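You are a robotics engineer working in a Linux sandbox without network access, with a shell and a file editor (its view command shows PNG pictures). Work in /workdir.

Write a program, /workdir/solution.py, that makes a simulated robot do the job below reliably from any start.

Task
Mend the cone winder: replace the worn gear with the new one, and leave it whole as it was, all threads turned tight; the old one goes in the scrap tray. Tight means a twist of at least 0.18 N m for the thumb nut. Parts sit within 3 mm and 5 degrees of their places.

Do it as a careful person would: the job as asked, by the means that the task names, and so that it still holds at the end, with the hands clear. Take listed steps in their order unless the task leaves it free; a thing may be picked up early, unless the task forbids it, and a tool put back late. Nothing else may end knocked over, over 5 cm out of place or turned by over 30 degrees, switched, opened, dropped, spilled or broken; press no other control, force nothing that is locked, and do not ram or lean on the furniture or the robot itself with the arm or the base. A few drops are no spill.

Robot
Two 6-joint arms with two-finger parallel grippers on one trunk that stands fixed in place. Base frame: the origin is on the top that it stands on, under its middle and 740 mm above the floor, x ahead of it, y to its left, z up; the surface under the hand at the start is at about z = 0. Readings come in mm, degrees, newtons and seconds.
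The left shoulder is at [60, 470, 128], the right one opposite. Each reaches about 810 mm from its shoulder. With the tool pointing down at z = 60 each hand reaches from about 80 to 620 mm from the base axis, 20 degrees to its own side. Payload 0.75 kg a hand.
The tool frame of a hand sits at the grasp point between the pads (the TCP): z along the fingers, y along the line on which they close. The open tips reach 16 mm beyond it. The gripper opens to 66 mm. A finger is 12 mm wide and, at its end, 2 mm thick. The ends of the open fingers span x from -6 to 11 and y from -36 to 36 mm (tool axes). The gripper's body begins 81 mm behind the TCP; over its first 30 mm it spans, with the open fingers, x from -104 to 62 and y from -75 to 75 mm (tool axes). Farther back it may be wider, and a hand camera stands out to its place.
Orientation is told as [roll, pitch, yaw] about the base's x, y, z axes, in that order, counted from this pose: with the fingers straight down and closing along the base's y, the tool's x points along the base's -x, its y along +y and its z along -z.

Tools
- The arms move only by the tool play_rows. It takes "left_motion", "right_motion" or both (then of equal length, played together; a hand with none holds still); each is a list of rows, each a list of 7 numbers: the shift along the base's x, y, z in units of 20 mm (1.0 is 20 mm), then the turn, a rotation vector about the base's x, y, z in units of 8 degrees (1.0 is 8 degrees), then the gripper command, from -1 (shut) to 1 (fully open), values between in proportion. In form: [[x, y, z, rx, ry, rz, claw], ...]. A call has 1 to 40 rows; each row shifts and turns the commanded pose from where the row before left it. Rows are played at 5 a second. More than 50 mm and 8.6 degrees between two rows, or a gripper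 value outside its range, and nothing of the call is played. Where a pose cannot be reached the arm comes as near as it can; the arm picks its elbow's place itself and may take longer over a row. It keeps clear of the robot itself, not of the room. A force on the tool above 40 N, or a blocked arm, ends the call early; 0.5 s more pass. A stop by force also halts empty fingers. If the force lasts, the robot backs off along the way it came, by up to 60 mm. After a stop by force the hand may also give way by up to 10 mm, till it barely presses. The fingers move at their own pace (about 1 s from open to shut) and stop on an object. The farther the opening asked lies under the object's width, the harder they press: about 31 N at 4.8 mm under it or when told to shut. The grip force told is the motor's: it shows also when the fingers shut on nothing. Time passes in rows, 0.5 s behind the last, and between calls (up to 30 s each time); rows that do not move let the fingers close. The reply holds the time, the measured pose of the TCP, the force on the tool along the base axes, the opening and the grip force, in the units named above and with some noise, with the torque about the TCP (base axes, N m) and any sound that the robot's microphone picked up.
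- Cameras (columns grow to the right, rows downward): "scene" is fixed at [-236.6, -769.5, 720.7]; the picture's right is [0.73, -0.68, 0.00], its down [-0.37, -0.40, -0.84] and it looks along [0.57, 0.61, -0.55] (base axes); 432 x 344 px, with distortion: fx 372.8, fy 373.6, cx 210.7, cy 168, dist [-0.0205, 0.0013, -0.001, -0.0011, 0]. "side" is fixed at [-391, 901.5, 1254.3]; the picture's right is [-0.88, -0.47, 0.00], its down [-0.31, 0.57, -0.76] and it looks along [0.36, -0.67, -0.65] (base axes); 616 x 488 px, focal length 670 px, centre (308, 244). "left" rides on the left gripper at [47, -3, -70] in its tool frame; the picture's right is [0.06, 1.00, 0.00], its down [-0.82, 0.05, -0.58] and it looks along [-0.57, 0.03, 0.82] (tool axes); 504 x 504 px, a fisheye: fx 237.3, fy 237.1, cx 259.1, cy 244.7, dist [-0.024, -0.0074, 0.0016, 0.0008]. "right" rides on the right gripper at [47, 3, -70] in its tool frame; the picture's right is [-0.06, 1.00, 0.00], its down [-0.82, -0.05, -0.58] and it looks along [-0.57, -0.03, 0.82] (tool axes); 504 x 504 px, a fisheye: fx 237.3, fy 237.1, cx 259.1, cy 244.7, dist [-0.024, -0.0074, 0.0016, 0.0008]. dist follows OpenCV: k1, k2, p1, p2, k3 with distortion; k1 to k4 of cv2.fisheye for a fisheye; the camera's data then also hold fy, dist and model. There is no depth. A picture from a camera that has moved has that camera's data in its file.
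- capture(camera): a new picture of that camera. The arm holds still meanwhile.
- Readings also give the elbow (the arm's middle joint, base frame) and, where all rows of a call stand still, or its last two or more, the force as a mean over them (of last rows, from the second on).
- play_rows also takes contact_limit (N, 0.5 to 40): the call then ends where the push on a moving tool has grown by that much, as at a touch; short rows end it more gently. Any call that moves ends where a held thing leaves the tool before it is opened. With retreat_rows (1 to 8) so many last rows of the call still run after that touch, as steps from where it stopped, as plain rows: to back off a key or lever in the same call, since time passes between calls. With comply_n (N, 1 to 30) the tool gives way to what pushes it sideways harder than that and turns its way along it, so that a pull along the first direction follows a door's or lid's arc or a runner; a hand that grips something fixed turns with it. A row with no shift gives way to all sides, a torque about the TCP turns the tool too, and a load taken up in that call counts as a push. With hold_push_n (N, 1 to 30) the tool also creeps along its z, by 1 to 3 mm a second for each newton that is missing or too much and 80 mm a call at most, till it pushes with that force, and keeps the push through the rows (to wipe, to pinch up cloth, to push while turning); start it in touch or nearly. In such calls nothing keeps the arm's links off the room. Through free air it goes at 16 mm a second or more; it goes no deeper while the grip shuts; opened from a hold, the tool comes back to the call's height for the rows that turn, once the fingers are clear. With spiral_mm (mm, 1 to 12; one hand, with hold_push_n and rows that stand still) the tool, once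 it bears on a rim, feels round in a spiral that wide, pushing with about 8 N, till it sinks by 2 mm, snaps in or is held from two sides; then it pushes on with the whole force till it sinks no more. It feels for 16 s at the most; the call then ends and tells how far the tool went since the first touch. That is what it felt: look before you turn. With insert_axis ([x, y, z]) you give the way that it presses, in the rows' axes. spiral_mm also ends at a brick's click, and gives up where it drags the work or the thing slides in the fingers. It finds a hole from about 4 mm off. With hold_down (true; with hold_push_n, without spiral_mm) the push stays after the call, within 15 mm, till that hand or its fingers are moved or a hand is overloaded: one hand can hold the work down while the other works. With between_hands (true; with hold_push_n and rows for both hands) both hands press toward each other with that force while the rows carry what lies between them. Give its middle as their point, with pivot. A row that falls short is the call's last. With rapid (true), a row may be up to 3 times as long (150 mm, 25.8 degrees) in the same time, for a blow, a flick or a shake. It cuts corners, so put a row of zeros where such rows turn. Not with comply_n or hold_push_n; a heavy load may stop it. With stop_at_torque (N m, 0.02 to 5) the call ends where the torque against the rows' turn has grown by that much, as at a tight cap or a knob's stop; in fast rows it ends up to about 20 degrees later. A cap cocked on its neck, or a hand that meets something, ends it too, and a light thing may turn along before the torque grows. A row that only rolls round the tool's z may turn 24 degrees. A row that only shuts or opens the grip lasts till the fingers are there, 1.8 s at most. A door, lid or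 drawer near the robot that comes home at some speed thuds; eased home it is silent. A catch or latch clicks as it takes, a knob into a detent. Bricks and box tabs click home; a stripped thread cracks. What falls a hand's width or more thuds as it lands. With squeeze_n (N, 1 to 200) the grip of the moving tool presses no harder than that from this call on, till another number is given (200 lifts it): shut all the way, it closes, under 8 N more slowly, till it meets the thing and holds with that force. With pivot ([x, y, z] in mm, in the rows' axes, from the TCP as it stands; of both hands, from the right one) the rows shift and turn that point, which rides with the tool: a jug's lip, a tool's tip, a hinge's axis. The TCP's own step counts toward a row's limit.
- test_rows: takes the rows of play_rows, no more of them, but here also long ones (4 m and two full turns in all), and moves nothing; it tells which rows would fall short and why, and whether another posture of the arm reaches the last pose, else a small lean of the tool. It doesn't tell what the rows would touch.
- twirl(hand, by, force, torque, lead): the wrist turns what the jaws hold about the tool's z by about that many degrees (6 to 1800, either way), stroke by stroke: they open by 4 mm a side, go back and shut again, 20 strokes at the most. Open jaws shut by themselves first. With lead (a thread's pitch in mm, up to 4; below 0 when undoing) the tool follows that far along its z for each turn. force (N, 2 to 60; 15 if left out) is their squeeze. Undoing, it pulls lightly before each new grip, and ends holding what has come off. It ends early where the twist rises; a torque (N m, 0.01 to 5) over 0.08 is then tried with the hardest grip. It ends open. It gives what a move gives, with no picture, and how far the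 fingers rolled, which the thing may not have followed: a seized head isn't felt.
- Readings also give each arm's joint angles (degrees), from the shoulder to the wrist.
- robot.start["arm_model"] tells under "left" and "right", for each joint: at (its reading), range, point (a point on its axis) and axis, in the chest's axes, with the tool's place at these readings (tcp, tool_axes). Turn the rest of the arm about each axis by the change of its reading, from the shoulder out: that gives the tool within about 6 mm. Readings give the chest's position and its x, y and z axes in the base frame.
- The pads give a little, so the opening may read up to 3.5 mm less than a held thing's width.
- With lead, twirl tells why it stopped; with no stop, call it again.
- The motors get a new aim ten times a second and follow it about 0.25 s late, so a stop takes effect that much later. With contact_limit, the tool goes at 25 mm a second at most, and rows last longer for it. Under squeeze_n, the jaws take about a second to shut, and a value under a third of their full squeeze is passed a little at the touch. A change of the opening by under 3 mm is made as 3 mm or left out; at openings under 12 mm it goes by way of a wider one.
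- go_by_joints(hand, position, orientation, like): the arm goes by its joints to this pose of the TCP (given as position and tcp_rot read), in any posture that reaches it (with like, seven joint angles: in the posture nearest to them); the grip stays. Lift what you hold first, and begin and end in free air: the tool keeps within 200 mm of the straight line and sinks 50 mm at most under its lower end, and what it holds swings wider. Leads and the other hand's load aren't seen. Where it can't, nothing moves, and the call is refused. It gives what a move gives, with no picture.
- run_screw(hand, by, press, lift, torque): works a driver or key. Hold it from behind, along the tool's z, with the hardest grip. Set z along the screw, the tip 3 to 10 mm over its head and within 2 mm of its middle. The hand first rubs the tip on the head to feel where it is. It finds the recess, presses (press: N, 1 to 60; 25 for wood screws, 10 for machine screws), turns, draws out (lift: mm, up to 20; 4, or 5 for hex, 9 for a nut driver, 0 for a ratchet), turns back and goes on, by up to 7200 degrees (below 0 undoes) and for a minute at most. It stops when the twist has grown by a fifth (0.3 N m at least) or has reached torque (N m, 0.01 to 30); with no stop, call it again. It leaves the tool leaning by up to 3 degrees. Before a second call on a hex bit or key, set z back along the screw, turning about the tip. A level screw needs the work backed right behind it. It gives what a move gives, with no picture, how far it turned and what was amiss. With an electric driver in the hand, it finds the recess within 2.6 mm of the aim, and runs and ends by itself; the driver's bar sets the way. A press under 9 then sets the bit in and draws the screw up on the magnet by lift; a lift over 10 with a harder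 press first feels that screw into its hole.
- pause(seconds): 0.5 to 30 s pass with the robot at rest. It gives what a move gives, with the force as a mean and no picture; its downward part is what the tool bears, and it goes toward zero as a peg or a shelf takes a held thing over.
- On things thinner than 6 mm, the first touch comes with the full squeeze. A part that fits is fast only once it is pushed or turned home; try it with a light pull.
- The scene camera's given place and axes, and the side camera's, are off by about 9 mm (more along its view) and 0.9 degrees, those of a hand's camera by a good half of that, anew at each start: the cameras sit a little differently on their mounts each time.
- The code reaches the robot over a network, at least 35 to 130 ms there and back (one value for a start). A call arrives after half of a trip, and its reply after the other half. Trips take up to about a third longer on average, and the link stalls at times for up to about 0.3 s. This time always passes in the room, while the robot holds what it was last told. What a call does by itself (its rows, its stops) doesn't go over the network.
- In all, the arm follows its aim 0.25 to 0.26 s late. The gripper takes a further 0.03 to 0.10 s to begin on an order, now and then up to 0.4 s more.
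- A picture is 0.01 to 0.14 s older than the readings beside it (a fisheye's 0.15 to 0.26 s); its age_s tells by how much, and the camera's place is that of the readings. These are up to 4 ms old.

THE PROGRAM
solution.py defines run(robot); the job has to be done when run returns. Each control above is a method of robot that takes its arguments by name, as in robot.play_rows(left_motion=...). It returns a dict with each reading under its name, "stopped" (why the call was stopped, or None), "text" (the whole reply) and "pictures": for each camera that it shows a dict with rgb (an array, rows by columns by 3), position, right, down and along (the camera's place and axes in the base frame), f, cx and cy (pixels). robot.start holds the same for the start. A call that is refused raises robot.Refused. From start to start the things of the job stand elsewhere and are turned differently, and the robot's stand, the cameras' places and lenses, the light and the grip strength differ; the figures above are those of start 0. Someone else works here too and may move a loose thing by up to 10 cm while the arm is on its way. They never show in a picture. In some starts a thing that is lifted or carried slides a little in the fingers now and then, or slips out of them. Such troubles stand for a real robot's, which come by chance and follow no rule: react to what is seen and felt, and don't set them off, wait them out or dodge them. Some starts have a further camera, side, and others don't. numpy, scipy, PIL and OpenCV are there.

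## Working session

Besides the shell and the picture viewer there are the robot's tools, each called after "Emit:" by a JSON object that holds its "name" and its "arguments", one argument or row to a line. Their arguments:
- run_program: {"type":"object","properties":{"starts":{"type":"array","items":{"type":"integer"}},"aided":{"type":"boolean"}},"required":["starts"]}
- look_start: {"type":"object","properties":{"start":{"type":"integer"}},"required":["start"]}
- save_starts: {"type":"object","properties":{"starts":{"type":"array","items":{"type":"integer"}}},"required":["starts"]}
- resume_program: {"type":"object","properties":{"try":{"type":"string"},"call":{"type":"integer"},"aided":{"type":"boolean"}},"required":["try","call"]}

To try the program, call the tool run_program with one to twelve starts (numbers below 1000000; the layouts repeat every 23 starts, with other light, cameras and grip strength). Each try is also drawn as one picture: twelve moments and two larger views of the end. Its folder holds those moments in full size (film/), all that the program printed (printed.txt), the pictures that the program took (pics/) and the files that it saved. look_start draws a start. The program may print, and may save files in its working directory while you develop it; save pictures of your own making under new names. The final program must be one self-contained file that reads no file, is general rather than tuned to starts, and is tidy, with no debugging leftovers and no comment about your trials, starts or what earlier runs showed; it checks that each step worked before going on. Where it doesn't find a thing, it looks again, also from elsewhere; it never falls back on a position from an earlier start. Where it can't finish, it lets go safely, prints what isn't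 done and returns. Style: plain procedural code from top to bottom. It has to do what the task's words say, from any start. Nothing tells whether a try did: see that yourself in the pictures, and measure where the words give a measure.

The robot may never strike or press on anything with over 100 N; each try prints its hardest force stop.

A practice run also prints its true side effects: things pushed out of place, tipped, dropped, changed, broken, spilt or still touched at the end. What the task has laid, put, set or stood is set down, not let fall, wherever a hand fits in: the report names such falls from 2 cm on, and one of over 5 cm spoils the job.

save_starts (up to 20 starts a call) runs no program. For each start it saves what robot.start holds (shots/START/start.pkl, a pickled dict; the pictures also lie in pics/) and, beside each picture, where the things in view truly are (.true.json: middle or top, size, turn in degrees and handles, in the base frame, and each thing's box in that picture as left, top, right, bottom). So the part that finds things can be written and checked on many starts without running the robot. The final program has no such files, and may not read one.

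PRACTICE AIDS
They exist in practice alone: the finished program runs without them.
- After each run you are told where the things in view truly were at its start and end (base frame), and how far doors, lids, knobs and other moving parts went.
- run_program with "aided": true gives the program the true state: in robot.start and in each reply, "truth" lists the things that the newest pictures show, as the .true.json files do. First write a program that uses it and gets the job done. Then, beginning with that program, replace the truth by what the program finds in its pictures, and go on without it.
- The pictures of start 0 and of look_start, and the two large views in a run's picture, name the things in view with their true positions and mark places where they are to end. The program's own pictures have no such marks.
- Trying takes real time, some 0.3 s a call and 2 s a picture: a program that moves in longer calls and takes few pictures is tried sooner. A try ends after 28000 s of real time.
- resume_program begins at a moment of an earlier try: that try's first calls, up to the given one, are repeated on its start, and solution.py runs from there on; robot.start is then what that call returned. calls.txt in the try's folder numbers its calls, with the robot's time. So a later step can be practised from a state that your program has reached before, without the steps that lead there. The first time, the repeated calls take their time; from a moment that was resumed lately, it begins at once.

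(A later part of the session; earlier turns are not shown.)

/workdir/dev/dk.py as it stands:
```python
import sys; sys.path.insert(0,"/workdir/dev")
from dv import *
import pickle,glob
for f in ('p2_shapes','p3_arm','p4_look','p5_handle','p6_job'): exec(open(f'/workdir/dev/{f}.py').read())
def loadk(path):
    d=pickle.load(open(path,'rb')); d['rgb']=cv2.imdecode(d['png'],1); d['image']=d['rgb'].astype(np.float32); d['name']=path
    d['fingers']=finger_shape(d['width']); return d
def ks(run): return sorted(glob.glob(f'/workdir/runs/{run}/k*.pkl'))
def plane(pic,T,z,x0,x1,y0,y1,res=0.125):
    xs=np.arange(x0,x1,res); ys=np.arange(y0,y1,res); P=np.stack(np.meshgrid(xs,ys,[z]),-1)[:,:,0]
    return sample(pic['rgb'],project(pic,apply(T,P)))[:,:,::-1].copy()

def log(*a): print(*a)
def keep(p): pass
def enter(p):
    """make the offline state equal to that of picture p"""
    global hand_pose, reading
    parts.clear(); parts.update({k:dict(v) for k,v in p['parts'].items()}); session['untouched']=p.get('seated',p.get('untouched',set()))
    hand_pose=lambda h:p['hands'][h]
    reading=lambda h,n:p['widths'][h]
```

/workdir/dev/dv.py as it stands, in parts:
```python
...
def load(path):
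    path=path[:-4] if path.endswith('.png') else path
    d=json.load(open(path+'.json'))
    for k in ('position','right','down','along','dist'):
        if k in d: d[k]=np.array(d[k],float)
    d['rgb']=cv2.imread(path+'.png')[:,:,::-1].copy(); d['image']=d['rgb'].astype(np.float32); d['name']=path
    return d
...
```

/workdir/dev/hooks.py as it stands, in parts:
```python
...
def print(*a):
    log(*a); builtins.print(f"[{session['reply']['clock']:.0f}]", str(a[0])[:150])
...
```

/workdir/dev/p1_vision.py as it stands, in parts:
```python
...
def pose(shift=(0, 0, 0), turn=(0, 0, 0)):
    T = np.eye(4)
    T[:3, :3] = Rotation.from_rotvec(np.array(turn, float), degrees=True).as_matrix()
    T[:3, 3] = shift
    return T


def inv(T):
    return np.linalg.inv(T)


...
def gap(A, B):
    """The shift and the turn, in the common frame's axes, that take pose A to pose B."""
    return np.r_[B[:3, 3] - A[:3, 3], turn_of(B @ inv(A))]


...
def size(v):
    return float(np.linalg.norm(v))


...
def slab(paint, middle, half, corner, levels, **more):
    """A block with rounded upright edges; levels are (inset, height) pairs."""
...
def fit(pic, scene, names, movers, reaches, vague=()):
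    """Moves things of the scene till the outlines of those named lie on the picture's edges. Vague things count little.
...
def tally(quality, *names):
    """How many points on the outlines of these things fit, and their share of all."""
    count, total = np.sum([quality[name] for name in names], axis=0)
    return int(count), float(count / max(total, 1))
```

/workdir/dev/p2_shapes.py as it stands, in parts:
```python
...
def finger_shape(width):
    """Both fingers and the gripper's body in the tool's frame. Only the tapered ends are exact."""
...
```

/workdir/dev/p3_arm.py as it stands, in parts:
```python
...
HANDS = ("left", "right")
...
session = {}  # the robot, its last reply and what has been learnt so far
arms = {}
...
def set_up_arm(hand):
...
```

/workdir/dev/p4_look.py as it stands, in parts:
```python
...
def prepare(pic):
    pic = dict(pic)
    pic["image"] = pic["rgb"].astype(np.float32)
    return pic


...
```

View /workdir/v/a1.png

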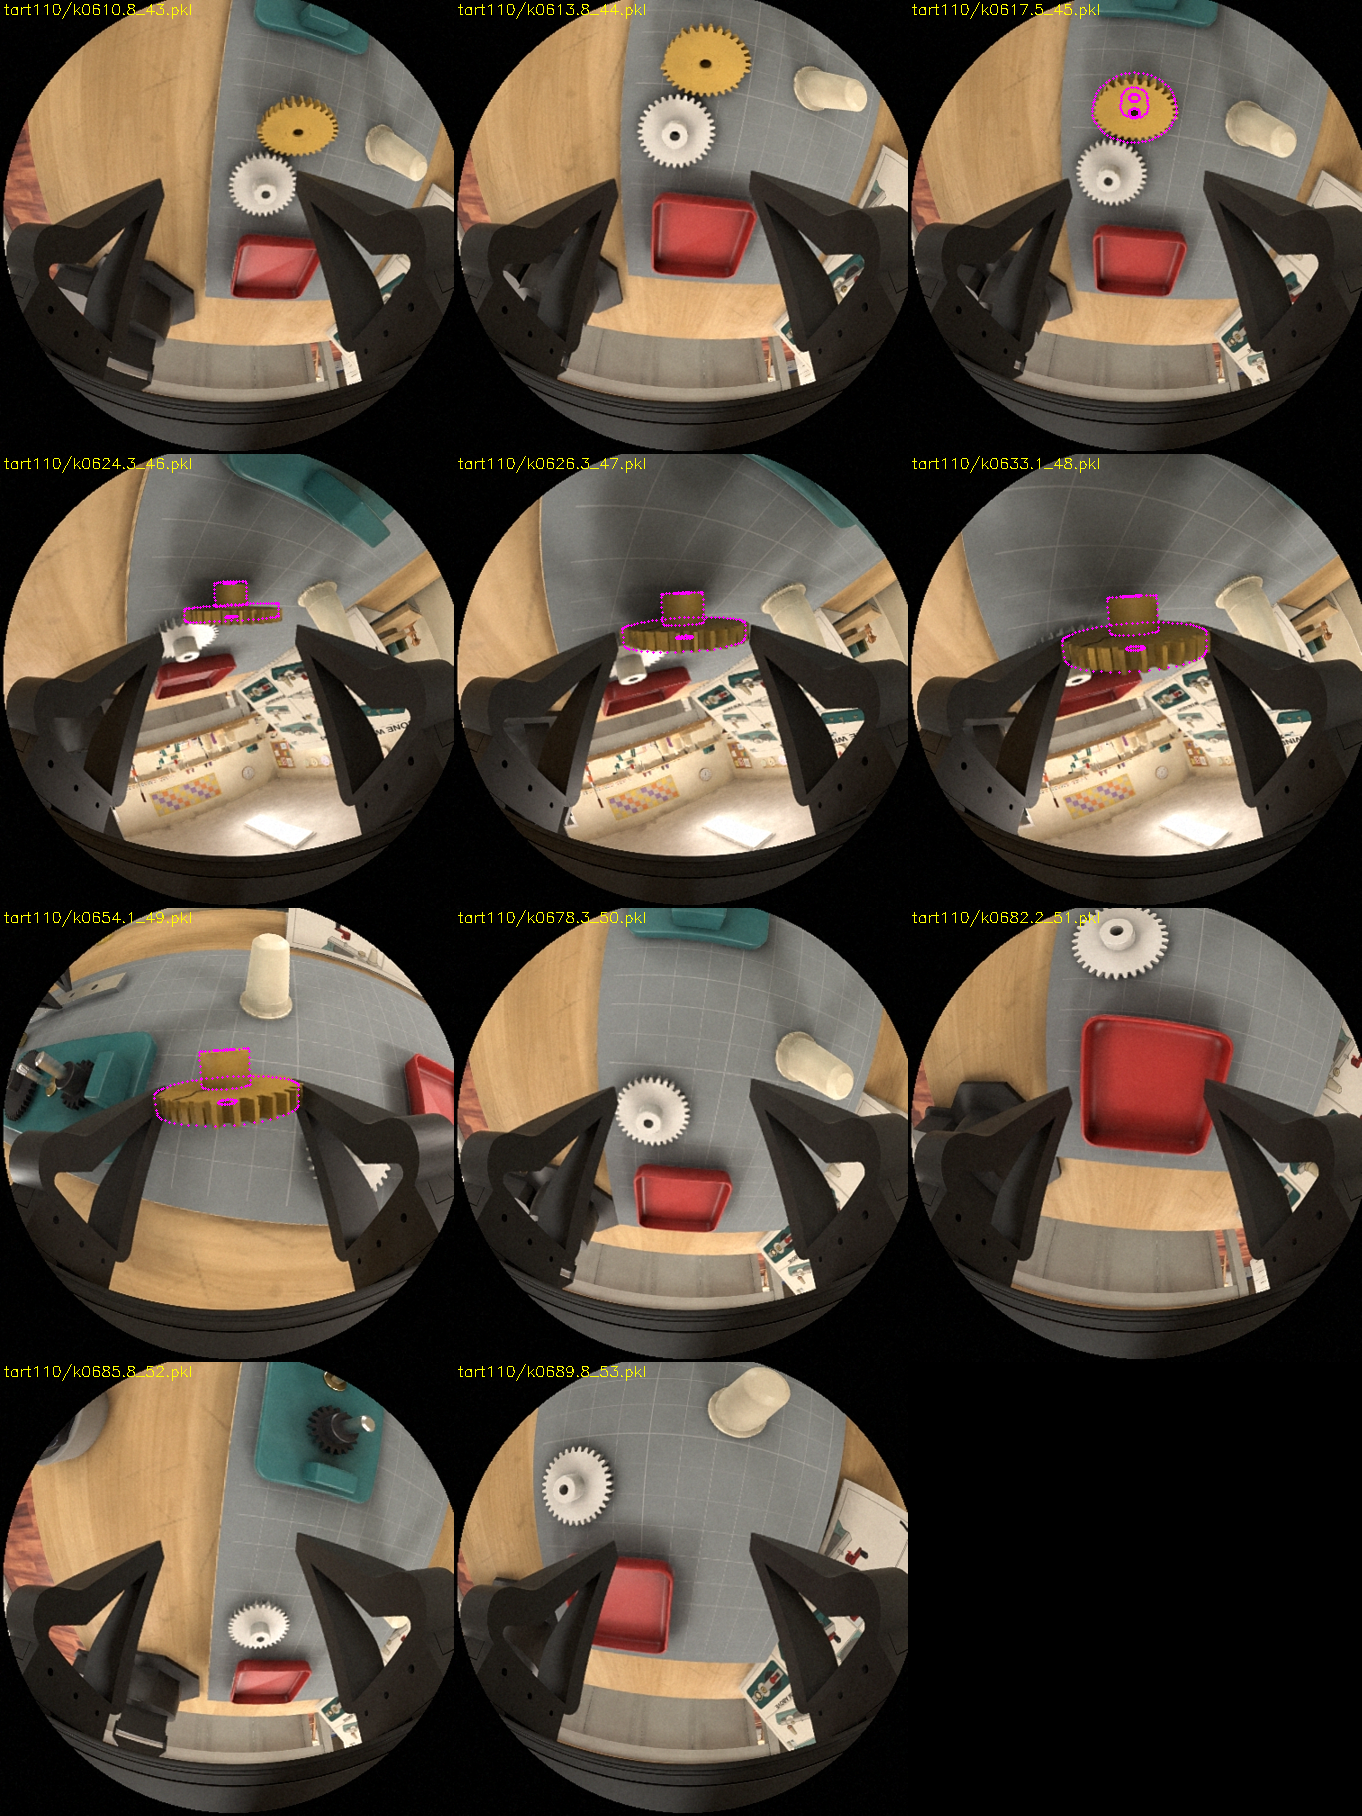

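```bash
cd /workdir; sed -n '/^\[515\]/,/^\[560\]/p' runs/043_start110/log.txt | grep -v search | cut -c1-200 | head -40; cat > /tmp/m1.py <<'EOF'
exec(open('/workdir/dev/dk.py').read())
import time as _t
def log(*a): pass
def fm(hand,pic,shifts,spread0,reaches0):
    given = inv(arms[hand]["given mount"])
    backdrop = [slab("mat", (0, 0), (3000, 3000), 1, [(0, 200), (0, 210)], step=1e4, trust=0)]
    def fitted(T, spread, reaches):
        scene = {hand: (pic["fingers"], T), "backdrop": (backdrop, given)}
        scene, quality, _ = fit(pic, scene, [hand], [([hand], T, spread)], reaches)
        return (*tally(quality, hand), scene[hand][1])
    tries = [fitted(pose(shift)@given, spread0, reaches0) for shift in shifts]
    best=max(tries, key=lambda found: found[0])
    count, share, T = fitted(best[2], (2, 2, 2, 0.3, 0.3, 0.3), (4, 2, 2))
    return count,round(share,2),sum(size(t[2][:3,3]-T[:3,3])<1 for t in tries),gap(given,T)[:3]
new=np.array([(x,y,z) for x in (-6,0,6) for y in (-6,0,6) for z in range(-24,25,8)])
D=[]
for n in sys.argv[1:]:
    st=pickle.load(open(f'/workdir/shots/{n}/start.pkl','rb')); session['reply']=st
    for h in HANDS:
        set_up_arm(h); pic=prepare(st['pictures'][h]); pic['fingers']=finger_shape(66)
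        t1=_t.time(); b=fm(h,pic,new,(5,5,5,.1,.1,.1),(14,8,4,2)); D.append(b[3])
        if b[1]<0.9 or b[2]<4: print(n,h,b,round(_t.time()-t1,1))
print(np.mean(D,0),np.std(D,0),np.abs(D).max(0))
EOF
python3 /tmp/m1.py 110 112 $(seq 200 217) $(seq 0 25)
```

```text
[515] DROP worn gear [  3.74 -90.15 110.72]
[518] TRUE worn gear [249.0, -157.0, 27.0] 65.0 143
[518] Mishap: the worn gear has slipped out of the fingers
[522] travel right [  5. -94. 155.] [  20. -230.  195.] -40 at 195
[529] travel right [  19. -231.  194.] [  11. -125.  130.] -80 at 194
[533] look right bo143/143 ba124/154 [ 0.18 -0.3  -0.27  0.01  0.    0.03] [   8. -125.  129.] [-0.25  0.11  0.1 ] [-0.34  0.17 -0.02]
[533] look right bo143/143 ba125/154 [ 0.16 -0.07 -0.24  0.   -0.    0.03] [   8. -125.  129.] [-0.3   0.33  0.15] [-0.34  0.17 -0.02]
[533] look right bo143/143 ba126/154 [ 0.16 -0.14 -0.24  0.   -0.    0.03] [   8. -125.  129.] [-0.3   0.26  0.14] [-0.34  0.17 -0.02]
[533] look right bo143/143 ba125/154 [ 0.16 -0.01 -0.23 -0.   -0.    0.03] [   8. -125.  129.] [-0.3   0.41  0.14] [-0.34  0.17 -0.02]
[533] travel right [   8. -125.  129.] [   3. -207.  130.] -80 at 130
[537] look right bo135/135 ba31/32 [-0.15  0.83 -0.06 -0.16 -0.06  0.09] [   2. -208.  128.] [-0.24 -0.14  0.01] [-0.27  0.27  0.  ]
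[537] travel right [   2. -208.  128.] [  23. -186.  130.] -30 at 130
[542] look right bo135/135 ba69/77 [ 0.08  0.31 -0.14 -0.1  -0.05 -0.04] [  23. -187.  129.] [-0.34 -0.06 -0.03] [-0.25  0.19  0.02]
[542] travel right [  23. -187.  129.] [  28. -156.  130.] 20 at 130
[546] look right bo154/154 ba107/119 [ 0.03  0.34  0.05 -0.15 -0.04 -0.1 ] [  29. -157.  130.] [ 0.41 -0.23 -0.54] [-0.27  0.13  0.  ]
[546] travel right [  29. -157.  130.] [-59. -55. 130.] -80 at 130
[554] look right bo156/156 ba118/182 [ 0.77 -0.02  0.45  0.08  0.21 -0.02] [-57. -56. 130.] [-1.18  0.07 -0.33] [-0.14  0.06 -0.09]
[554] look right bo150/156 ba118/182 [ 0.2   0.01 -0.01  0.06  0.05  0.04] [-57. -56. 130.] [-1.62  0.07 -0.34] [-0.14  0.06 -0.09]
[554] look right bo151/156 ba118/169 [ 0.19  0.01 -0.01  0.06  0.05  0.04] [-57. -56. 130.] [-1.65 -7.93 -0.34] [-0.14  0.06 -0.09]
[554] look right bo152/156 ba175/181 [ 0.25 -0.09  0.01  0.06  0.07  0.03] [-57. -56. 130.] [-1.55 17.82 -0.4 ] [-0.14  0.06 -0.09]
[554] Mishap: the winder has moved
[560] travel right [-57. -57. 157.] [  20. -230.  195.] -40 at 195
112 right (131, 0.68, 8, array([ 1.04,  1.74, -7.68])) 1.1
200 right (169, 0.88, 3, array([-4.89,  3.03, -4.93])) 1.1
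201 right (160, 0.85, 3, array([-5.87, -0.89, -1.63])) 1.1
202 left (153, 0.78, 2, array([ -3.24,   3.26, -13.23])) 1.1
203 right (152, 0.8, 6, array([-3.7 , -3.23, -5.43])) 1.1
207 right (131, 0.7, 5, array([-2.72,  1.37,  9.87])) 1.1
208 right (148, 0.79, 6, array([ 0.82, -2.27,  4.67])) 1.1
209 right (130, 0.68, 2, array([-1.78,  6.21,  0.16])) 1.1
8 right (159, 0.82, 4, array([-0.12,  1.74, -8.85])) 1.0
16 right (143, 0.72, 6, array([  0.88,   2.17, -16.38])) 1.1
20 right (149, 0.8, 4, array([-8.08,  3.11, 10.15])) 0.8
25 right (135, 0.68, 4, array([  4.54,   5.08, -15.23])) 1.2
[-0.84  0.46  0.18] [2.78 3.16 7.1 ] [ 8.08  7.11 21.96]
```

```bash
cd /workdir; for r in 111 113 114 124; do echo "== $r"; grep -v "\] look\|\] travel\|\] search\|STATE\|trim [0-9]\|twisted\|\] nut at\|\] press\|\] mount" runs/043_start$r/log.txt | awk '/DROP|Mishap/{n=14} n>0{print; n--}' | cut -c1-150; done
```

```text
== 111
[124] DROP head [  99.5  -164.14  159.89]
[126] TRUE winding head [355.0, -153.0, 46.0] -94.0 0
[126] Mishap: the head has slipped out of the fingers
[143] confirm head 69 1.0 [  99.52 -163.58   10.53] [ 0.02 -0.2  57.3 ] [ 0.17 -0.19 -0.23  0.03 -0.05 -0.14]
[147] confirm head 81 0.96 [  99.69 -163.73   11.42] [ 0.02  0.18 57.3 ] [ 0.17 -0.16  0.88 -0.38  0.01  0.38]
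[149] confirm head 89 0.94 [  99.58 -163.82   11.38] [ 0.11  0.23 57.3 ] [-0.1  -0.09 -0.04 -0.05  0.08 -0.19]
[158] shut head right [  99.58 -167.13   37.58] [ -0.27  -0.06 -80.07] F [-0.4, 0.3, 0.1] M [-0.08, 0.06, 0.0] w 34.6 31.7 None []
[161] grip head 80 0.84 [-0.01  0.23  0.13 -0.17 -0.14  0.01] 0
[164] down head right [  99.88 -168.75   37.4 ] [ -0.13  -0.05 -80.06] F [-2.0, -3.4, 16.1] M [-0.14, 0.34, 0.07] w 34.6 31.9 None []
[168] STEP 5 pull_off crank 90 10
[181] steady right [  1.65 -15.45  97.34] [ 26.52  28.55 -82.42] F [1.8, 3.3, 10.1] M [0.14, -0.06, -0.09] w 16.3 0.1 None []
[196] shut crank left [-0.12 78.05 91.04] [-7.52  7.48 89.79] F [-0.9, -0.3, 0.2] M [-0.11, -0.08, 0.01] w 25.0 32.5 None []
[198] pull left [  1.77  74.57 127.4 ] [-9.26  8.06 89.59] F [-0.4, -0.4, -3.2] M [-0.07, -0.07, 0.0] w 25.0 32.1 None ['heard: pop']
[199] grip crank 104 0.95 [ 0.05  0.07 -0.    0.12 -0.43  0.07] 10
[224] grip crank 113 0.93 [ 0.03  0.04 -0.1   0.06  0.26  0.15] 10
[228] down crank left [  5.07 209.36  33.82] [  59.91    0.09 -169.62] F [-4.3, 0.3, 9.1] M [0.14, 0.04, 0.1] w 25.0 32.0 None []
[423] DROP nut [ 25.46  68.52 105.  ]
[426] TRUE thumb nut [338.0, 103.0, 25.0] 84.0 90
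[426] Mishap: the nut has slipped out of the fingers
[447] confirm nut 48 0.59 [91.1  93.02 23.65] [-57.15   4.15   0.19] [ 0.41  0.28 -0.58  0.07  0.95  0.64]
[450] confirm nut 54 0.67 [90.8  92.34 22.94] [-57.14   3.82   1.88] [-0.3  -0.69 -0.71  0.17  1.67  0.32]
[466] confirm nut 59 0.74 [90.24 91.9  21.75] [-56.98   4.61   3.93] [-0.55 -0.43 -1.19  0.04  2.06 -0.79]
[468] confirm nut 59 0.74 [89.7  91.88 21.82] [-57.08   4.33   2.51] [-0.55 -0.02  0.07 -0.02 -1.43  0.28]
[474] shut nut left [74.43 92.03 30.38] [-18.51   1.4  175.11] F [-0.3, -0.5, 2.2] M [-0.08, -0.05, 0.02] w 25.3 31.8 None []
[482] grip nut 45 0.58 [ 0.95  0.02  4.24 -0.17 -2.31  0.02] 73
[485] down nut left [ 73.57 196.01  37.64] [ 68.48  -2.31 162.6 ] F [2.2, 0.8, 13.9] M [0.14, 0.25, -0.08] w 25.3 32.1 None []
[489] STEP 7 take_bridge_off left
[515] shut bridge left [ 0.43 24.83 74.59] [-0.17  0.55 89.88] F [-0.5, -0.9, 1.0] M [0.11, 0.02, 0.0] w 29.4 31.9 None []
[521] grip bridge 242 0.96 [ 0.1   0.16 -0.11 -0.01  0.1   0.04] 0
[525] grip bridge 254 0.98 [-0.    0.   -0.02 -0.02 -0.03 -0.  ] 0
[528] down bridge left [129.65 125.8   28.77] [ 0.24  0.57 90.17] F [-2.9, 1.9, 14.7] M [0.16, -0.04, -0.03] w 29.4 31.8 None []
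[529] STEP 8 scrap_worn_gear right
[690] DROP nut [ 71.11 197.5   75.89]
[692] TRUE thumb nut [326.0, 207.0, 19.0] 12.0 0
[692] Mishap: the nut has slipped out of the fingers
[719] confirm nut 92 0.94 [ 70.9  197.11  11.76] [ 0.6  -0.23 57.3 ] [ 0.18 -0.29  0.1  -0.01  0.16 -0.  ]
[735] confirm nut 78 0.74 [ 70.57 197.11  11.54] [ 1.33 -0.84 57.28] [-0.33  0.   -0.23  0.61  0.73 -0.01]
[738] confirm nut 92 0.87 [ 70.98 197.41  12.15] [ 1.49 -1.09 57.27] [0.41 0.3  0.61 0.24 0.16 0.04]
[744] shut nut left [ 68.74 198.34  32.78] [  2.07  -1.28 165.33] F [-0.5, 0.3, 0.2] M [-0.08, -0.05, 0.01] w 25.9 31.8 None []
[746] grip nut 63 0.62 [ 0.02  0.03  0.31  0.01  0.06 -0.  ] 0
[750] Mishap: the left arm was stopped on its way (stopped in row 9 (left hand): the held thing left the tool; the commanded pose is now the measured 
[776] confirm nut 86 0.88 [ 69.92 199.19  11.37] [ 0.09  0.61 57.3 ] [-0.13  0.14  0.63  0.14  0.23 -0.  ]
[793] confirm nut 76 0.72 [ 69.41 199.12  10.71] [ 1.28  0.08 57.29] [-0.51 -0.07 -0.65  0.53  1.19 -0.02]
[795] confirm nut 91 0.86 [ 69.63 199.58  11.21] [ 1.77 -0.18 57.27] [0.22 0.46 0.49 0.26 0.49 0.03]
[805] shut nut left [ 67.08 200.7   31.74] [  2.33  -0.12 165.83] F [0.0, 1.2, 0.4] M [-0.09, -0.09, -0.02] w 25.9 32.6 None []
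[807] grip nut 66 0.64 [-0.05 -0.   -0.06 -0.    0.02 -0.  ] 0
[825] grip nut 51 0.52 [ 0.18  0.11 -0.35  0.   -0.   -0.  ] 0
[828] grip nut 55 0.54 [ 0.11  0.03 -0.18 -0.   -0.   -0.  ] 0
[835] over nut [ 0.31 -0.4  14.21  0.55  0.    0.  ]
[835] TRUE thumb nut [255.0, 10.0, 88.0] -56.0 2
[835] TRUE cone winder base [255.0, 30.0, 44.0] -90.0 0
[836] sunk nut [ 0.01 -0.68  8.1   0.11  0.    0.  ] [-2.1  2.9  1.3]
[847] TRUE thumb nut [255.0, 10.0, 81.0] -27.0 0
[850] pull left [-1.91  2.59 93.25] [  0.21   0.51 128.48] F [2.7, -5.6, -5.5] M [0.11, 0.1, -0.02] w 25.9 32.4 None []
== 113
[470] DROP worn gear [   8.96 -177.7   113.55]
[474] TRUE worn gear [262.0, -168.0, 27.0] -88.0 8
[474] Mishap: the worn gear has slipped out of the fingers
[491] confirm worn gear 226 0.7 [   5.71 -178.05   15.24] [ 7.84  2.67 56.7 ] [-0.24  0.18 -0.05  0.88  0.46 -0.05]
[495] confirm worn gear 171 0.59 [   5.65 -178.34   15.08] [ 7.79  2.52 56.71] [-0.06 -0.3  -0.16  0.15 -0.05 -0.  ]
[497] confirm worn gear 165 0.64 [   5.72 -178.44   15.21] [ 7.49  2.65 56.75] [ 0.07 -0.1   0.14 -0.12 -0.3   0.05]
[502] shut worn gear right [   9.69 -181.55   41.69] [ -7.72   4.3  -80.08] F [-1.5, -0.6, 0.8] M [-0.02, 0.02, -0.02] w 20.6 33.4 None []
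[503] grip worn gear 151 0.67 [-0.13 -0.16 -0.09  0.05 -0.11  0.12] 0
[510] confirm tray 104 0.99 [  14.99 -350.04   12.45] [-0.02 -0.19 57.3 ] [-0.08 -0.22 -0.01  0.   -0.    0.04]
[513] grip worn gear 153 0.68 [ 0.17  0.03 -0.41  0.03 -0.13  0.08] 0
[513] confirm tray 66 0.64 [  15.36 -349.23   12.38] [-0.02 -0.19 57.3 ] [ 0.37  0.81 -0.07  0.01  0.    0.09]
[520] down worn gear right [  17.32 -353.24   41.19] [  0.37   0.02 -80.04] F [-3.4, -1.8, 21.5] M [-0.05, 0.25, -0.01] w 20.6 32.7 None []
[524] confirm worn gear 161 0.58 [  16.71 -348.65   14.8 ] [ 0.07 -0.01 57.3 ] [ 0.08 -0.08 -0.42 -0.34  0.31 -0.4 ]
[524] STEP 9 fit_loose new gear
[529] confirm new gear 302 1.0 [ -48.21 -196.1    11.85] [-0.1  -0.52 57.3 ] [-0.11 -0.3   1.    0.52 -0.49  0.11]
[532] confirm new gear 35 0.12 [ -48.57 -195.88   11.93] [ 0.95 -0.35 57.29] [-0.36  0.22  0.08 -0.2   1.09 -4.2 ]
[532] Mishap: the new gear is not where it was
[551] confirm new gear 293 1.0 [  -1.19 -240.36   11.95] [-0.07 -0.52 57.3 ] [-0.35  0.33  1.34  0.78 -0.1   0.04]
[554] confirm new gear 265 0.89 [  -0.95 -240.53   11.12] [-0.04  0.3  57.3 ] [ 0.24 -0.17 -0.83 -0.82  0.03 -0.  ]
[557] confirm new gear 231 0.92 [  -0.87 -240.54   11.31] [ 0.2  0.1 57.3] [ 0.08 -0.01  0.19  0.2   0.23 -0.08]
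[562] shut new gear right [  -0.03 -243.87   37.96] [ -0.14   0.22 -79.97] F [-0.3, -0.6, 0.6] M [-0.09, 0.08, 0.01] w 19.6 33.2 None []
[564] grip new gear 201 0.9 [ 0.03 -0.02 -0.41 -0.26 -0.22 -2.35] 0
[565] DROP new gear [   0.37 -240.57   49.69]
[568] TRUE new gear [255.0, -230.0, 23.0] -58.0 0
[568] Mishap: the new gear has slipped out of the fingers
[586] confirm new gear 264 0.89 [   0.34 -240.45   10.86] [ 0.05  0.33 57.3 ] [-0.19 -0.26 -0.92 -0.5   0.39 -0.06]
[589] confirm new gear 240 0.95 [   0.5  -240.15   11.34] [ 0.05  0.07 57.3 ] [0.17 0.3  0.48 0.26 0.   0.03]
[594] shut new gear right [   1.43 -243.38   38.36] [  0.25   0.2  -80.37] F [-0.9, -1.0, 0.0] M [-0.01, 0.05, -0.01] w 19.6 33.2 None []
[596] grip new gear 202 0.91 [-0.18 -0.09 -0.22 -0.02 -0.23  0.13] 1
[600] grip new gear 186 0.87 [ 0.02  0.01  0.   -0.01  0.06 -0.03] 1
[604] grip new gear 191 0.91 [ 0.    0.   -0.03 -0.01 -0.05  0.01] 1
[606] over new gear [-0.07  0.38 47.8   0.16  0.    0.  ]
[606] TRUE new gear [255.0, 10.0, 91.0] -58.0 0
[606] TRUE cone winder base [255.0, 30.0, 44.0] -90.0 0
[607] sunk new gear [-0.53 -0.32 40.84  0.57  0.    0.  ] [-0.3 -1.6  0.8]
[614] in 0.5 right [ 0.4  -3.64 59.32] [  0.25   0.25 -80.17] F [-0.3, -1.2, 5.9] M [-0.11, 0.11, -0.03] w 19.6 32.4 None []
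[618] seated new gear 198 0.88 [0.26 0.17 0.36 0.16 0.   0.  ]
[618] TRUE new gear [255.0, 10.0, 44.0] -58.0 0
[628] DROP bridge [144.   120.7   95.65]
[631] TRUE bridge plate [399.0, 131.0, 16.0] -90.0 0
[631] Mishap: the bridge has slipped out of the fingers
[645] slid 283 1.0
[652] confirm bridge 281 0.97 [143.62 100.7   11.2 ] [ 0.   -0.02 57.3 ] [ 0.02 -0.23  0.12  0.02  0.    0.  ]
[654] confirm bridge 276 1.0 [143.58 100.71  11.31] [ 0.   0.  57.3] [-0.04  0.02  0.11 -0.03  0.    0.04]
[659] shut bridge left [143.72 126.84  28.71] [ 0.4   0.05 89.52] F [-1.2, 1.8, 0.4] M [-0.07, -0.04, 0.04] w 29.4 33.3 None []
[661] grip bridge 256 1.0 [ 0.1   0.17 -0.12 -0.    0.05 -0.05] 0
[665] grip bridge 220 0.89 [ 0.03  0.01 -0.01 -0.02 -0.01  0.  ] 0
[668] grip bridge 238 0.94 [-0.03  0.    0.03  0.01  0.03  0.01] 0
[674] over bridge [-0.08 -0.46 24.28 -0.24 -0.05 -0.04]
[674] TRUE bridge plate [255.0, 29.0, 86.0] -90.0 1
[674] TRUE cone winder base [255.0, 30.0, 44.0] -90.0 0
[675] sunk bridge [-0.09  0.55 15.73  0.75  0.2  -0.14] [ 0.6  0.5 -0.2]
[678] in -0.2 left [-0.17 26.73 74.22] [ 0.68 -0.19 89.81] F [0.4, 0.1, 9.4] M [0.18, 0.2, 0.01] w 29.4 32.6 None []
[682] seated bridge 150 0.88 [-0.1  -0.03  0.33  0.02  0.03 -0.05]
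== 114
[380] DROP nut [ 56.14 141.4  106.66]
[383] TRUE thumb nut [339.0, 179.0, 19.0] 20.0 180
[383] Mishap: the nut has slipped out of the fingers
[405] confirm nut 82 0.84 [ 83.79 168.8   27.14] [  1.53   0.71 -57.28] [ 0.19 -0.07 -0.48 -0.11 -0.01 -0.  ]
[424] confirm nut 84 0.76 [ 84.26 169.01  27.65] [  1.23  -0.63 -57.28] [ 0.48  0.21  0.52 -1.34  0.3  -0.05]
[427] confirm nut 72 0.7 [ 84.08 168.85  28.48] [  1.64  -0.87 -57.27] [-0.18 -0.16  0.83 -0.24 -0.41  0.02]
[433] shut nut left [ 88.48 166.63  32.49] [ 53.81 -17.52 135.89] F [2.5, -1.0, 0.8] M [0.06, 0.08, -0.01] w 25.9 33.2 None []
[448] grip nut 49 0.48 [ 0.38  0.14  0.17 -0.01  0.04  0.01] 135
[452] down nut left [ 81.39 195.37  31.39] [ 0.05 41.87  0.04] F [5.4, -0.8, 11.4] M [0.09, 0.26, -0.08] w 25.9 33.7 None []
[455] STEP 7 take_bridge_off left
[478] shut bridge left [ 0.83 24.56 77.2 ] [-0.44  0.05 90.  ] F [0.6, 0.4, 0.5] M [-0.06, -0.01, 0.0] w 29.4 33.6 None []
[483] grip bridge 255 0.97 [-0.18  0.16 -0.13 -0.01  0.15 -0.06] 0
[488] grip bridge 266 0.99 [ 0.02  0.01  2.    0.02 -0.    0.03] 0
[491] down bridge left [128.98 124.61  33.54] [-0.1  -0.15 89.78] F [-2.1, 2.4, 6.9] M [0.14, 0.23, -0.04] w 29.4 32.8 None []
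[491] STEP 8 scrap_worn_gear right
[505] shut worn gear right [ 0.36 -2.89 59.58] [ -0.03   0.17 -80.05] F [1.8, 4.7, 1.5] M [-0.1, 0.01, 0.01] w 20.6 33.0 None []
[510] DROP worn gear [ 0.1   0.05 69.87]
[513] TRUE worn gear [255.0, 10.0, 44.0] -86.0 0
[513] Mishap: the worn gear has slipped out of the fingers
[542] shut worn gear right [ 0.74 -3.37 59.74] [  0.44   0.23 -80.33] F [0.5, 2.7, 0.1] M [-0.12, 0.06, -0.01] w 20.6 33.3 None []
[549] grip worn gear 142 0.68 [ 0.53 -0.07  0.36  0.01 -0.04  3.22] 0
[556] confirm tray 111 1.0 [  20.61 -269.37   12.48] [-0.41 -0.18 57.3 ] [-0.68 -1.38  1.49 -2.76 -0.83 -0.4 ]
[559] grip worn gear 133 0.6 [ 0.03 -0.01  0.01  0.03  0.02  4.24] 0
[559] confirm tray 78 0.72 [  21.3  -268.14   12.36] [-0.4  -0.16 57.3 ] [ 0.68  1.22 -0.13 -0.02  0.01  0.15]
[565] down worn gear right [  21.41 -272.29   42.8 ] [  1.11   0.08 -79.73] F [-0.9, -2.0, 17.2] M [-0.11, 0.16, 0.02] w 20.3 32.6 None []
[569] confirm worn gear 144 0.55 [  21.   -268.45   14.77] [ 0.18  0.04 57.3 ] [-0.28 -0.57 -0.11 -0.58  0.74 -0.8 ]
[569] STEP 9 fit_loose new gear
[573] confirm new gear 285 0.97 [-102.71 -229.77    6.73] [-10.83   0.27  56.27] [ 0.11 -0.13  0.5   0.14 -0.64 -0.04]
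[580] confirm new gear 281 0.92 [-102.48 -229.53    6.94] [-10.88   0.21  56.26] [ 0.24  0.23  0.2   0.09 -0.05 -0.13]
[582] confirm new gear 215 0.85 [-102.67 -229.18    6.43] [-10.71   0.6   56.29] [-0.19  0.35 -0.5  -0.38  0.18 -0.12]
[589] shut new gear right [-103.43 -228.68   33.58] [ 0.35 -5.72 -5.25] F [0.7, 2.4, 0.1] M [-0.14, 0.05, -0.01] w 19.9 32.8 None []
[590] grip new gear 199 0.91 [-0.29 -0.16  0.43  0.09 -0.24  0.34] 5
[666] Mishap: the nut is not where it was
[693] confirm nut 63 0.79 [ 78.44 198.04  23.56] [-57.3   -0.58   0.47] [ 0.24  0.17 -0.32  0.04  0.25  0.01]
[701] confirm nut 75 0.66 [ 78.53 197.81  24.66] [-57.3   -0.45   0.34] [ 0.09 -0.23  1.1   0.05 -0.13 -0.13]
[703] confirm nut 72 0.67 [ 77.62 197.75  25.44] [-57.3   -0.2    0.13] [-0.91 -0.07  0.78  0.09 -0.21 -0.26]
[715] shut nut left [ 66.35 197.21  36.74] [  0.02 -24.54  -0.12] F [-0.9, 0.6, -0.3] M [-0.04, -0.03, -0.05] w 25.5 32.6 None []
[716] grip nut 59 0.56 [ 0.05  0.01  0.36  0.   -0.18  0.  ] 66
[725] grip nut 74 0.7 [0.06 0.02 0.18 0.   0.2  0.  ] 65
[728] down nut left [ 80.1  195.05  30.92] [-0.22 41.49 -0.08] F [2.6, 3.2, 14.3] M [0.15, 0.27, -0.11] w 25.5 33.0 None []
[757] confirm nut 76 0.72 [ 73.72 195.49  10.49] [ 1.19  0.4  57.29] [-1.14  0.67 -0.52 -0.01  1.2  -0.01]
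[760] confirm nut 73 0.69 [ 74.25 195.35  11.06] [ 1.51  1.15 57.27] [ 0.53 -0.14  0.57 -0.75  0.31 -0.02]
[766] shut nut left [ 71.1  196.47  30.73] [  2.48   2.04 164.84] F [-1.9, 1.5, 0.4] M [-0.06, -0.1, -0.03] w 25.9 33.1 None []
[768] grip nut 64 0.62 [-0.23 -0.09 -0.29 -0.01 -0.05 -0.  ] 0
[787] grip nut 46 0.45 [ 0.02 -0.04 -0.06 -0.   -0.01  0.  ] 0
[791] grip nut 43 0.43 [ 0.06 -0.05 -0.07 -0.01 -0.01 -0.  ] 0
[1115] DROP crank [ -4.66 210.28 111.18]
[1118] TRUE winder crank [351.0, 248.0, 22.0] -152.0 90
[1118] Mishap: the crank has slipped out of the fingers
[1144] confirm crank 116 0.86 [ 68.18 253.85  22.82] [ 27.05 -50.51   0.65] [-0.65 -0.02 -0.97 -0.68 -0.7  -0.27]
[1146] confirm crank 120 0.87 [ 68.3  253.7   22.29] [ 26.96 -50.54   1.34] [ 0.12 -0.15 -0.52 -0.41 -0.71 -0.09]
[1154] confirm crank 74 0.79 [ 68.36 254.61  23.24] [ 26.68 -50.71   0.07] [ 0.06  0.91  0.95  1.04  0.75 -0.32]
[1156] confirm crank 64 0.81 [ 67.96 254.2   24.17] [ 27.08 -50.48   1.15] [-0.39 -0.4   0.93 -1.43  0.4   0.44]
[1164] shut crank left [124.72 231.72  32.05] [ 48.71 -20.1  108.27] F [-0.3, -0.8, -0.1] M [-0.05, -0.08, 0.01] w 16.1 32.9 None []
[1166] grip crank 34 0.71 [ 0.07 -0.07  0.14  0.06  0.06  0.17] 45
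[1185] grip crank 44 0.98 [-1.31 -0.92 -0.69 -0.06 -0.79  1.91] 45
[1190] down crank left [-16.43 231.36  57.31] [  68.49   -0.93 -165.16] F [-4.6, 8.8, 13.6] M [-0.2, -0.01, -0.02] w 16.1 32.8 None []
[1222] confirm crank 87 0.96 [ -7.03 195.51  17.17] [-0.09 25.69 51.22] [-0.12  0.36  0.45  0.75  0.13  0.04]
[1226] confirm crank 90 0.9 [ -7.18 195.17  17.46] [ 0.28 26.02 51.05] [-0.15 -0.35  0.29 -0.36  0.48  0.13]
[1234] shut crank left [ -7.43 199.56  40.48] [ -9.63  -9.01 -89.79] F [0.8, -0.1, 1.5] M [-0.03, 0.01, 0.0] w 24.8 33.4 None []
[1236] grip crank 91 0.92 [-0.25  0.03 -0.31 -0.12 -0.32  0.53] 15
[1242] grip crank 87 0.93 [ 0.28 -0.06  0.37 -0.1   0.41  0.15] 15
== 124
[121] DROP head [  64.18 -124.92  159.09]
[124] TRUE winding head [269.0, -64.0, 46.0] -94.0 0
[124] Mishap: the head has slipped out of the fingers
[141] confirm head 60 1.0 [  64.3  -124.23   11.24] [ 0.04  0.07 57.3 ] [ 0.27  0.28  0.    0.12 -0.13  0.01]
[145] confirm head 88 0.99 [  64.43 -124.75   11.46] [-0.16  0.47 57.3 ] [ 0.13 -0.51  0.22 -0.39 -0.2  -0.18]
[147] confirm head 74 0.76 [  64.32 -124.53   11.49] [-0.12  0.25 57.3 ] [-0.11  0.22  0.02  0.22  0.04 -0.1 ]
[152] shut head right [  65.2  -128.72   36.37] [ -0.08  -0.44 -80.46] F [0.4, -0.5, 0.8] M [-0.04, 0.06, -0.01] w 34.4 32.8 None []
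[156] grip head 67 0.7 [ 0.13  0.15 -0.12 -0.09 -0.02  0.01] 0
[161] down head right [ 100.61 -169.28   36.34] [  0.03  -0.13 -80.23] F [-0.8, -0.6, 10.3] M [-0.19, 0.37, 0.06] w 34.4 33.4 None []
[165] STEP 5 pull_off crank 90 10
[177] steady right [ -0.34 -14.96  97.53] [ 26.13  28.66 -81.7 ] F [1.7, 4.2, 9.6] M [0.27, 0.01, -0.07] w 16.4 0.0 None []
[191] shut crank left [-0.04 77.78 90.94] [-7.71  7.81 90.19] F [0.2, 0.7, -0.5] M [0.06, 0.07, -0.02] w 25.0 32.4 None []
[193] pull left [  2.91  73.36 125.64] [-9.36  8.21 90.18] F [0.3, -0.6, -3.5] M [-0.06, -0.03, 0.0] w 25.0 33.0 None ['heard: pop']
[194] grip crank 115 0.95 [ 0.07 -0.11  0.13  0.03 -0.88 -0.15] 11
[219] grip crank 110 0.89 [-0.09  0.07  0.01 -0.   -0.33  0.2 ] 11
[222] down crank left [  7.09 209.14  33.74] [-61.48   1.28 168.91] F [-3.5, 3.2, 11.6] M [0.17, -0.04, 0.06] w 25.0 33.1 None []
[492] DROP worn gear [  4.73 -86.18 114.02]
[495] TRUE worn gear [211.0, -27.0, 69.0] -85.0 0
[495] Mishap: the worn gear has slipped out of the fingers
[514] confirm worn gear 211 0.69 [  5.79 -86.17  57.12] [-0.33 -1.28 57.28] [-0.12  0.16  0.07 -0.12 -0.15 -0.04]
[517] confirm worn gear 159 0.61 [  5.74 -86.41  56.7 ] [-0.17 -1.3  57.28] [-0.04 -0.25 -0.42  0.02  0.16  0.  ]
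[519] confirm worn gear 149 0.66 [  5.72 -86.47  56.92] [ 0.19 -0.86 57.29] [-0.02 -0.06  0.22 -0.44  0.36 -0.07]
[526] shut worn gear right [  6.47 -90.67  84.94] [  0.66   0.91 -79.95] F [-0.1, -0.2, -0.2] M [0.05, -0.02, -0.02] w 20.8 32.6 None []
[528] grip worn gear 122 0.62 [-0.25  0.08  0.06 -0.   -0.11 -0.01] 0
[535] confirm tray 86 0.77 [  14.1  -350.39   10.95] [ 0.04 -0.02 57.3 ] [-0.22 -0.34  0.08 -0.   -0.   -0.09]
[537] grip worn gear 130 0.58 [-0.12  0.04 -0.27  0.02 -0.66 -0.07] 1
[537] confirm tray 107 0.97 [  14.91 -349.71   11.01] [ 0.03 -0.09 57.3 ] [ 0.81  0.67  0.07  0.07 -0.01  0.06]
[543] down worn gear right [  15.52 -353.06   43.33] [  0.22   0.5  -80.09] F [-1.1, -0.5, 11.5] M [-0.06, 0.04, -0.03] w 20.8 33.0 None []
[546] confirm worn gear 146 0.52 [  14.9  -349.58   15.18] [ 0.41 -0.42 57.3 ] [-0.21  0.01 -0.38  0.85  0.47 -0.34]
[546] STEP 9 fit_loose new gear
[551] confirm new gear 290 0.95 [ -66.88 -184.11   12.18] [ 0.09 -1.32 57.28] [ 0.24 -0.39 -0.3   0.19 -0.44 -0.02]
[555] confirm new gear 241 0.88 [ -67.25 -184.35   11.17] [-0.05 -0.33 57.3 ] [-0.38 -0.23 -1.01 -0.99 -0.14 -0.04]
[567] DROP new gear [-32.88 -93.51 118.49]
[570] TRUE new gear [126.0, -36.0, 26.0] 68.0 31
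[570] Mishap: the new gear has slipped out of the fingers
[588] confirm new gear 213 0.9 [-73.1  -94.28  16.59] [-28.93  -6.3   49.06] [-0.09  0.1  -1.08 -0.43 -0.21 -0.1 ]
[596] confirm new gear 301 0.97 [-73.45 -94.34  17.42] [-29.67  -6.67  48.56] [-0.35 -0.06  0.83  0.37 -0.88  0.1 ]
[598] confirm new gear 207 0.96 [-73.6  -94.37  17.47] [-29.27  -5.63  48.93] [-0.14 -0.03  0.06 -0.92  0.53 -0.48]
[603] shut new gear right [-79.93 -95.25  43.42] [ 0.13 -6.28 11.69] F [0.6, 0.2, 0.7] M [0.03, 0.07, -0.02] w 20.8 32.7 None []
[605] grip new gear 183 0.96 [-0.47  0.11  0.4  -0.06  0.58 -0.01] 25
[612] grip new gear 185 0.96 [-0.08  0.01  0.28 -0.05 -0.02 -0.09] 25
[615] down new gear right [  -4.02 -187.54   38.04] [ 17.08  20.27 -78.42] F [-0.9, -5.2, 8.6] M [-0.14, 0.1, 0.05] w 20.6 32.8 None []
[623] confirm new gear 296 0.97 [  -5.41 -180.21   12.54] [ 0.42 -1.42 57.28] [-0.65 -0.09  0.94  1.47  0.69  0.76]
[627] confirm new gear 253 0.88 [  -5.34 -180.27   11.59] [ 0.17 -0.12 57.3 ] [ 0.08 -0.06 -0.95 -1.3  -0.25 -0.06]
[629] confirm new gear 188 0.76 [  -5.31 -180.27   11.46] [ 0.18 -0.1  57.3 ] [ 0.02 -0.01 -0.13 -0.03  0.01 -0.03]
[636] shut new gear right [  -5.33 -183.77   37.64] [ -0.45   0.54 -80.13] F [0.9, 1.4, 0.6] M [-0.06, 0.03, 0.02] w 20.6 32.7 None []
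[638] grip new gear 184 0.85 [ 0.07  0.01 -0.06 -0.06  0.03 -0.31] 1
[642] grip new gear 189 0.89 [ 0.03 -0.   -0.01 -0.02  0.11 -0.09] 1
[737] Mishap: the nut has turned in the fingers
[743] grip nut 54 0.58 [-0.06 -0.1   0.07  0.    0.07  0.03] 20
[748] grip nut 40 0.42 [ 0.05 -0.02  0.1   0.   -0.03  0.01] 20
[753] down nut left [ 85.94 200.31  34.57] [ 16.82 -14.93  93.05] F [-2.8, 0.6, 15.5] M [0.05, 0.15, 0.0] w 25.2 32.9 None []
[761] confirm nut 92 0.94 [ 85.61 204.14  10.49] [-0.15 -1.59 57.28] [-0.24 -5.47  0.98  1.45 -0.09  0.  ]
[778] confirm nut 82 0.77 [ 85.06 204.35  10.24] [ 0.49 -1.9  57.27] [-0.55  0.22 -0.25  0.31  0.64  0.03]
[780] confirm nut 78 0.74 [ 85.41 204.26  11.1 ] [ 0.65 -1.99 57.26] [ 0.35 -0.1   0.86  0.1   0.16 -0.01]
[793] shut nut left [ 82.02 204.4   32.42] [  1.41  -2.76 166.35] F [1.1, -0.6, 0.5] M [-0.02, 0.02, 0.0] w 25.8 33.3 None []
[795] grip nut 59 0.56 [ 0.05 -0.06 -0.05  0.01 -0.06  0.  ] 0
[813] grip nut 49 0.49 [ 0.05  0.04 -0.14  0.   -0.05  0.  ] 0
[817] grip nut 52 0.55 [-3.59 -0.6   5.83  1.23 19.73  0.24] 20
[817] Mishap: the nut has turned in the fingers
[823] grip nut 56 0.59 [-0.06 -0.08  0.08 -0.    0.06  0.02] 20
[829] grip nut 38 0.4 [ 0.04 -0.09  0.13  0.02  0.12  0.01] 20
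[834] down nut left [ 84.92 200.8   33.86] [ 16.84 -14.41  92.72] F [-2.5, -0.1, 15.2] M [0.05, 0.08, -0.02] w 26.0 33.7 None []
[842] confirm nut 93 0.97 [ 84.47 204.49   9.47] [-0.54 -1.59 57.28] [-0.29 -5.53  1.4   1.66 -0.1   0.01]
[858] confirm nut 80 0.75 [ 83.75 204.52   9.25] [-0.23 -2.26 57.26] [-0.72  0.03 -0.21  0.67  0.31  0.01]
[861] confirm nut 70 0.66 [ 83.55 204.64   9.91] [ 0.04 -3.01 57.22] [-0.2   0.11  0.65  0.75  0.27  0.01]
[865] shut nut left [ 79.87 204.    30.31] [ -0.05  -4.38 165.02] F [-0.1, 1.3, -0.2] M [-0.05, 0.02, 0.01] w 25.6 32.6 None []
[867] grip nut 60 0.59 [-0.57 -0.07 -1.   -0.06 -8.14  0.  ] 9
[875] grip nut 77 0.73 [ 1.68 -0.08 -0.53  0.28  8.32  0.02] 0
[875] Mishap: the nut has turned in the fingers
[880] grip nut 78 0.75 [-0.11  0.06 -0.04  0.01 -0.06  0.  ] 0
[893] grip nut 50 0.5 [ 0.02  0.08 -0.12  0.02 -0.03  0.  ] 0
[898] grip nut 44 0.44 [ 0.08 -0.   -0.07  0.01 -0.03 -0.  ] 0
[904] over nut [ 0.18 -0.03 14.74  0.47  0.    0.  ]
[904] TRUE thumb nut [205.0, 60.0, 90.0] 176.0 1
[904] TRUE cone winder base [205.0, 80.0, 44.0] -90.0 0
[906] sunk nut [ 0.21 -0.41  7.17  0.55  0.    0.  ] [-0.3  0.1  4.1]
[916] TRUE thumb nut [205.0, 60.0, 81.0] -157.0 0
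[919] pull left [-2.71  4.09 91.63] [  0.77   0.37 125.37] F [1.9, -2.6, -7.8] M [-0.1, 0.02, 0.02] w 25.4 32.8 None []
[928] shut nut left [-0.27  2.66 91.26] [-0.45 -0.24 93.55] F [-1.3, 1.3, -0.2] M [-0.1, 0.11, -0.01] w 25.4 32.4 None []
[959] shut nut left [-0.14  4.49 91.34] [ 0.01 -0.38 94.06] F [-0.5, 3.0, -0.6] M [-0.04, -0.13, 0.02] w 25.8 33.0 None []
[987] shut nut left [-0.02  3.28 90.67] [-0.35 -0.15 93.44] F [-1.0, 2.2, -0.6] M [0.0, 0.2, 0.03] w 25.6 33.3 None []
[1016] shut nut left [-0.16  2.24 91.79] [-0.65 -0.32 93.16] F [0.0, 0.4, -0.8] M [0.08, -0.12, -0.04] w 25.8 33.2 None []
```

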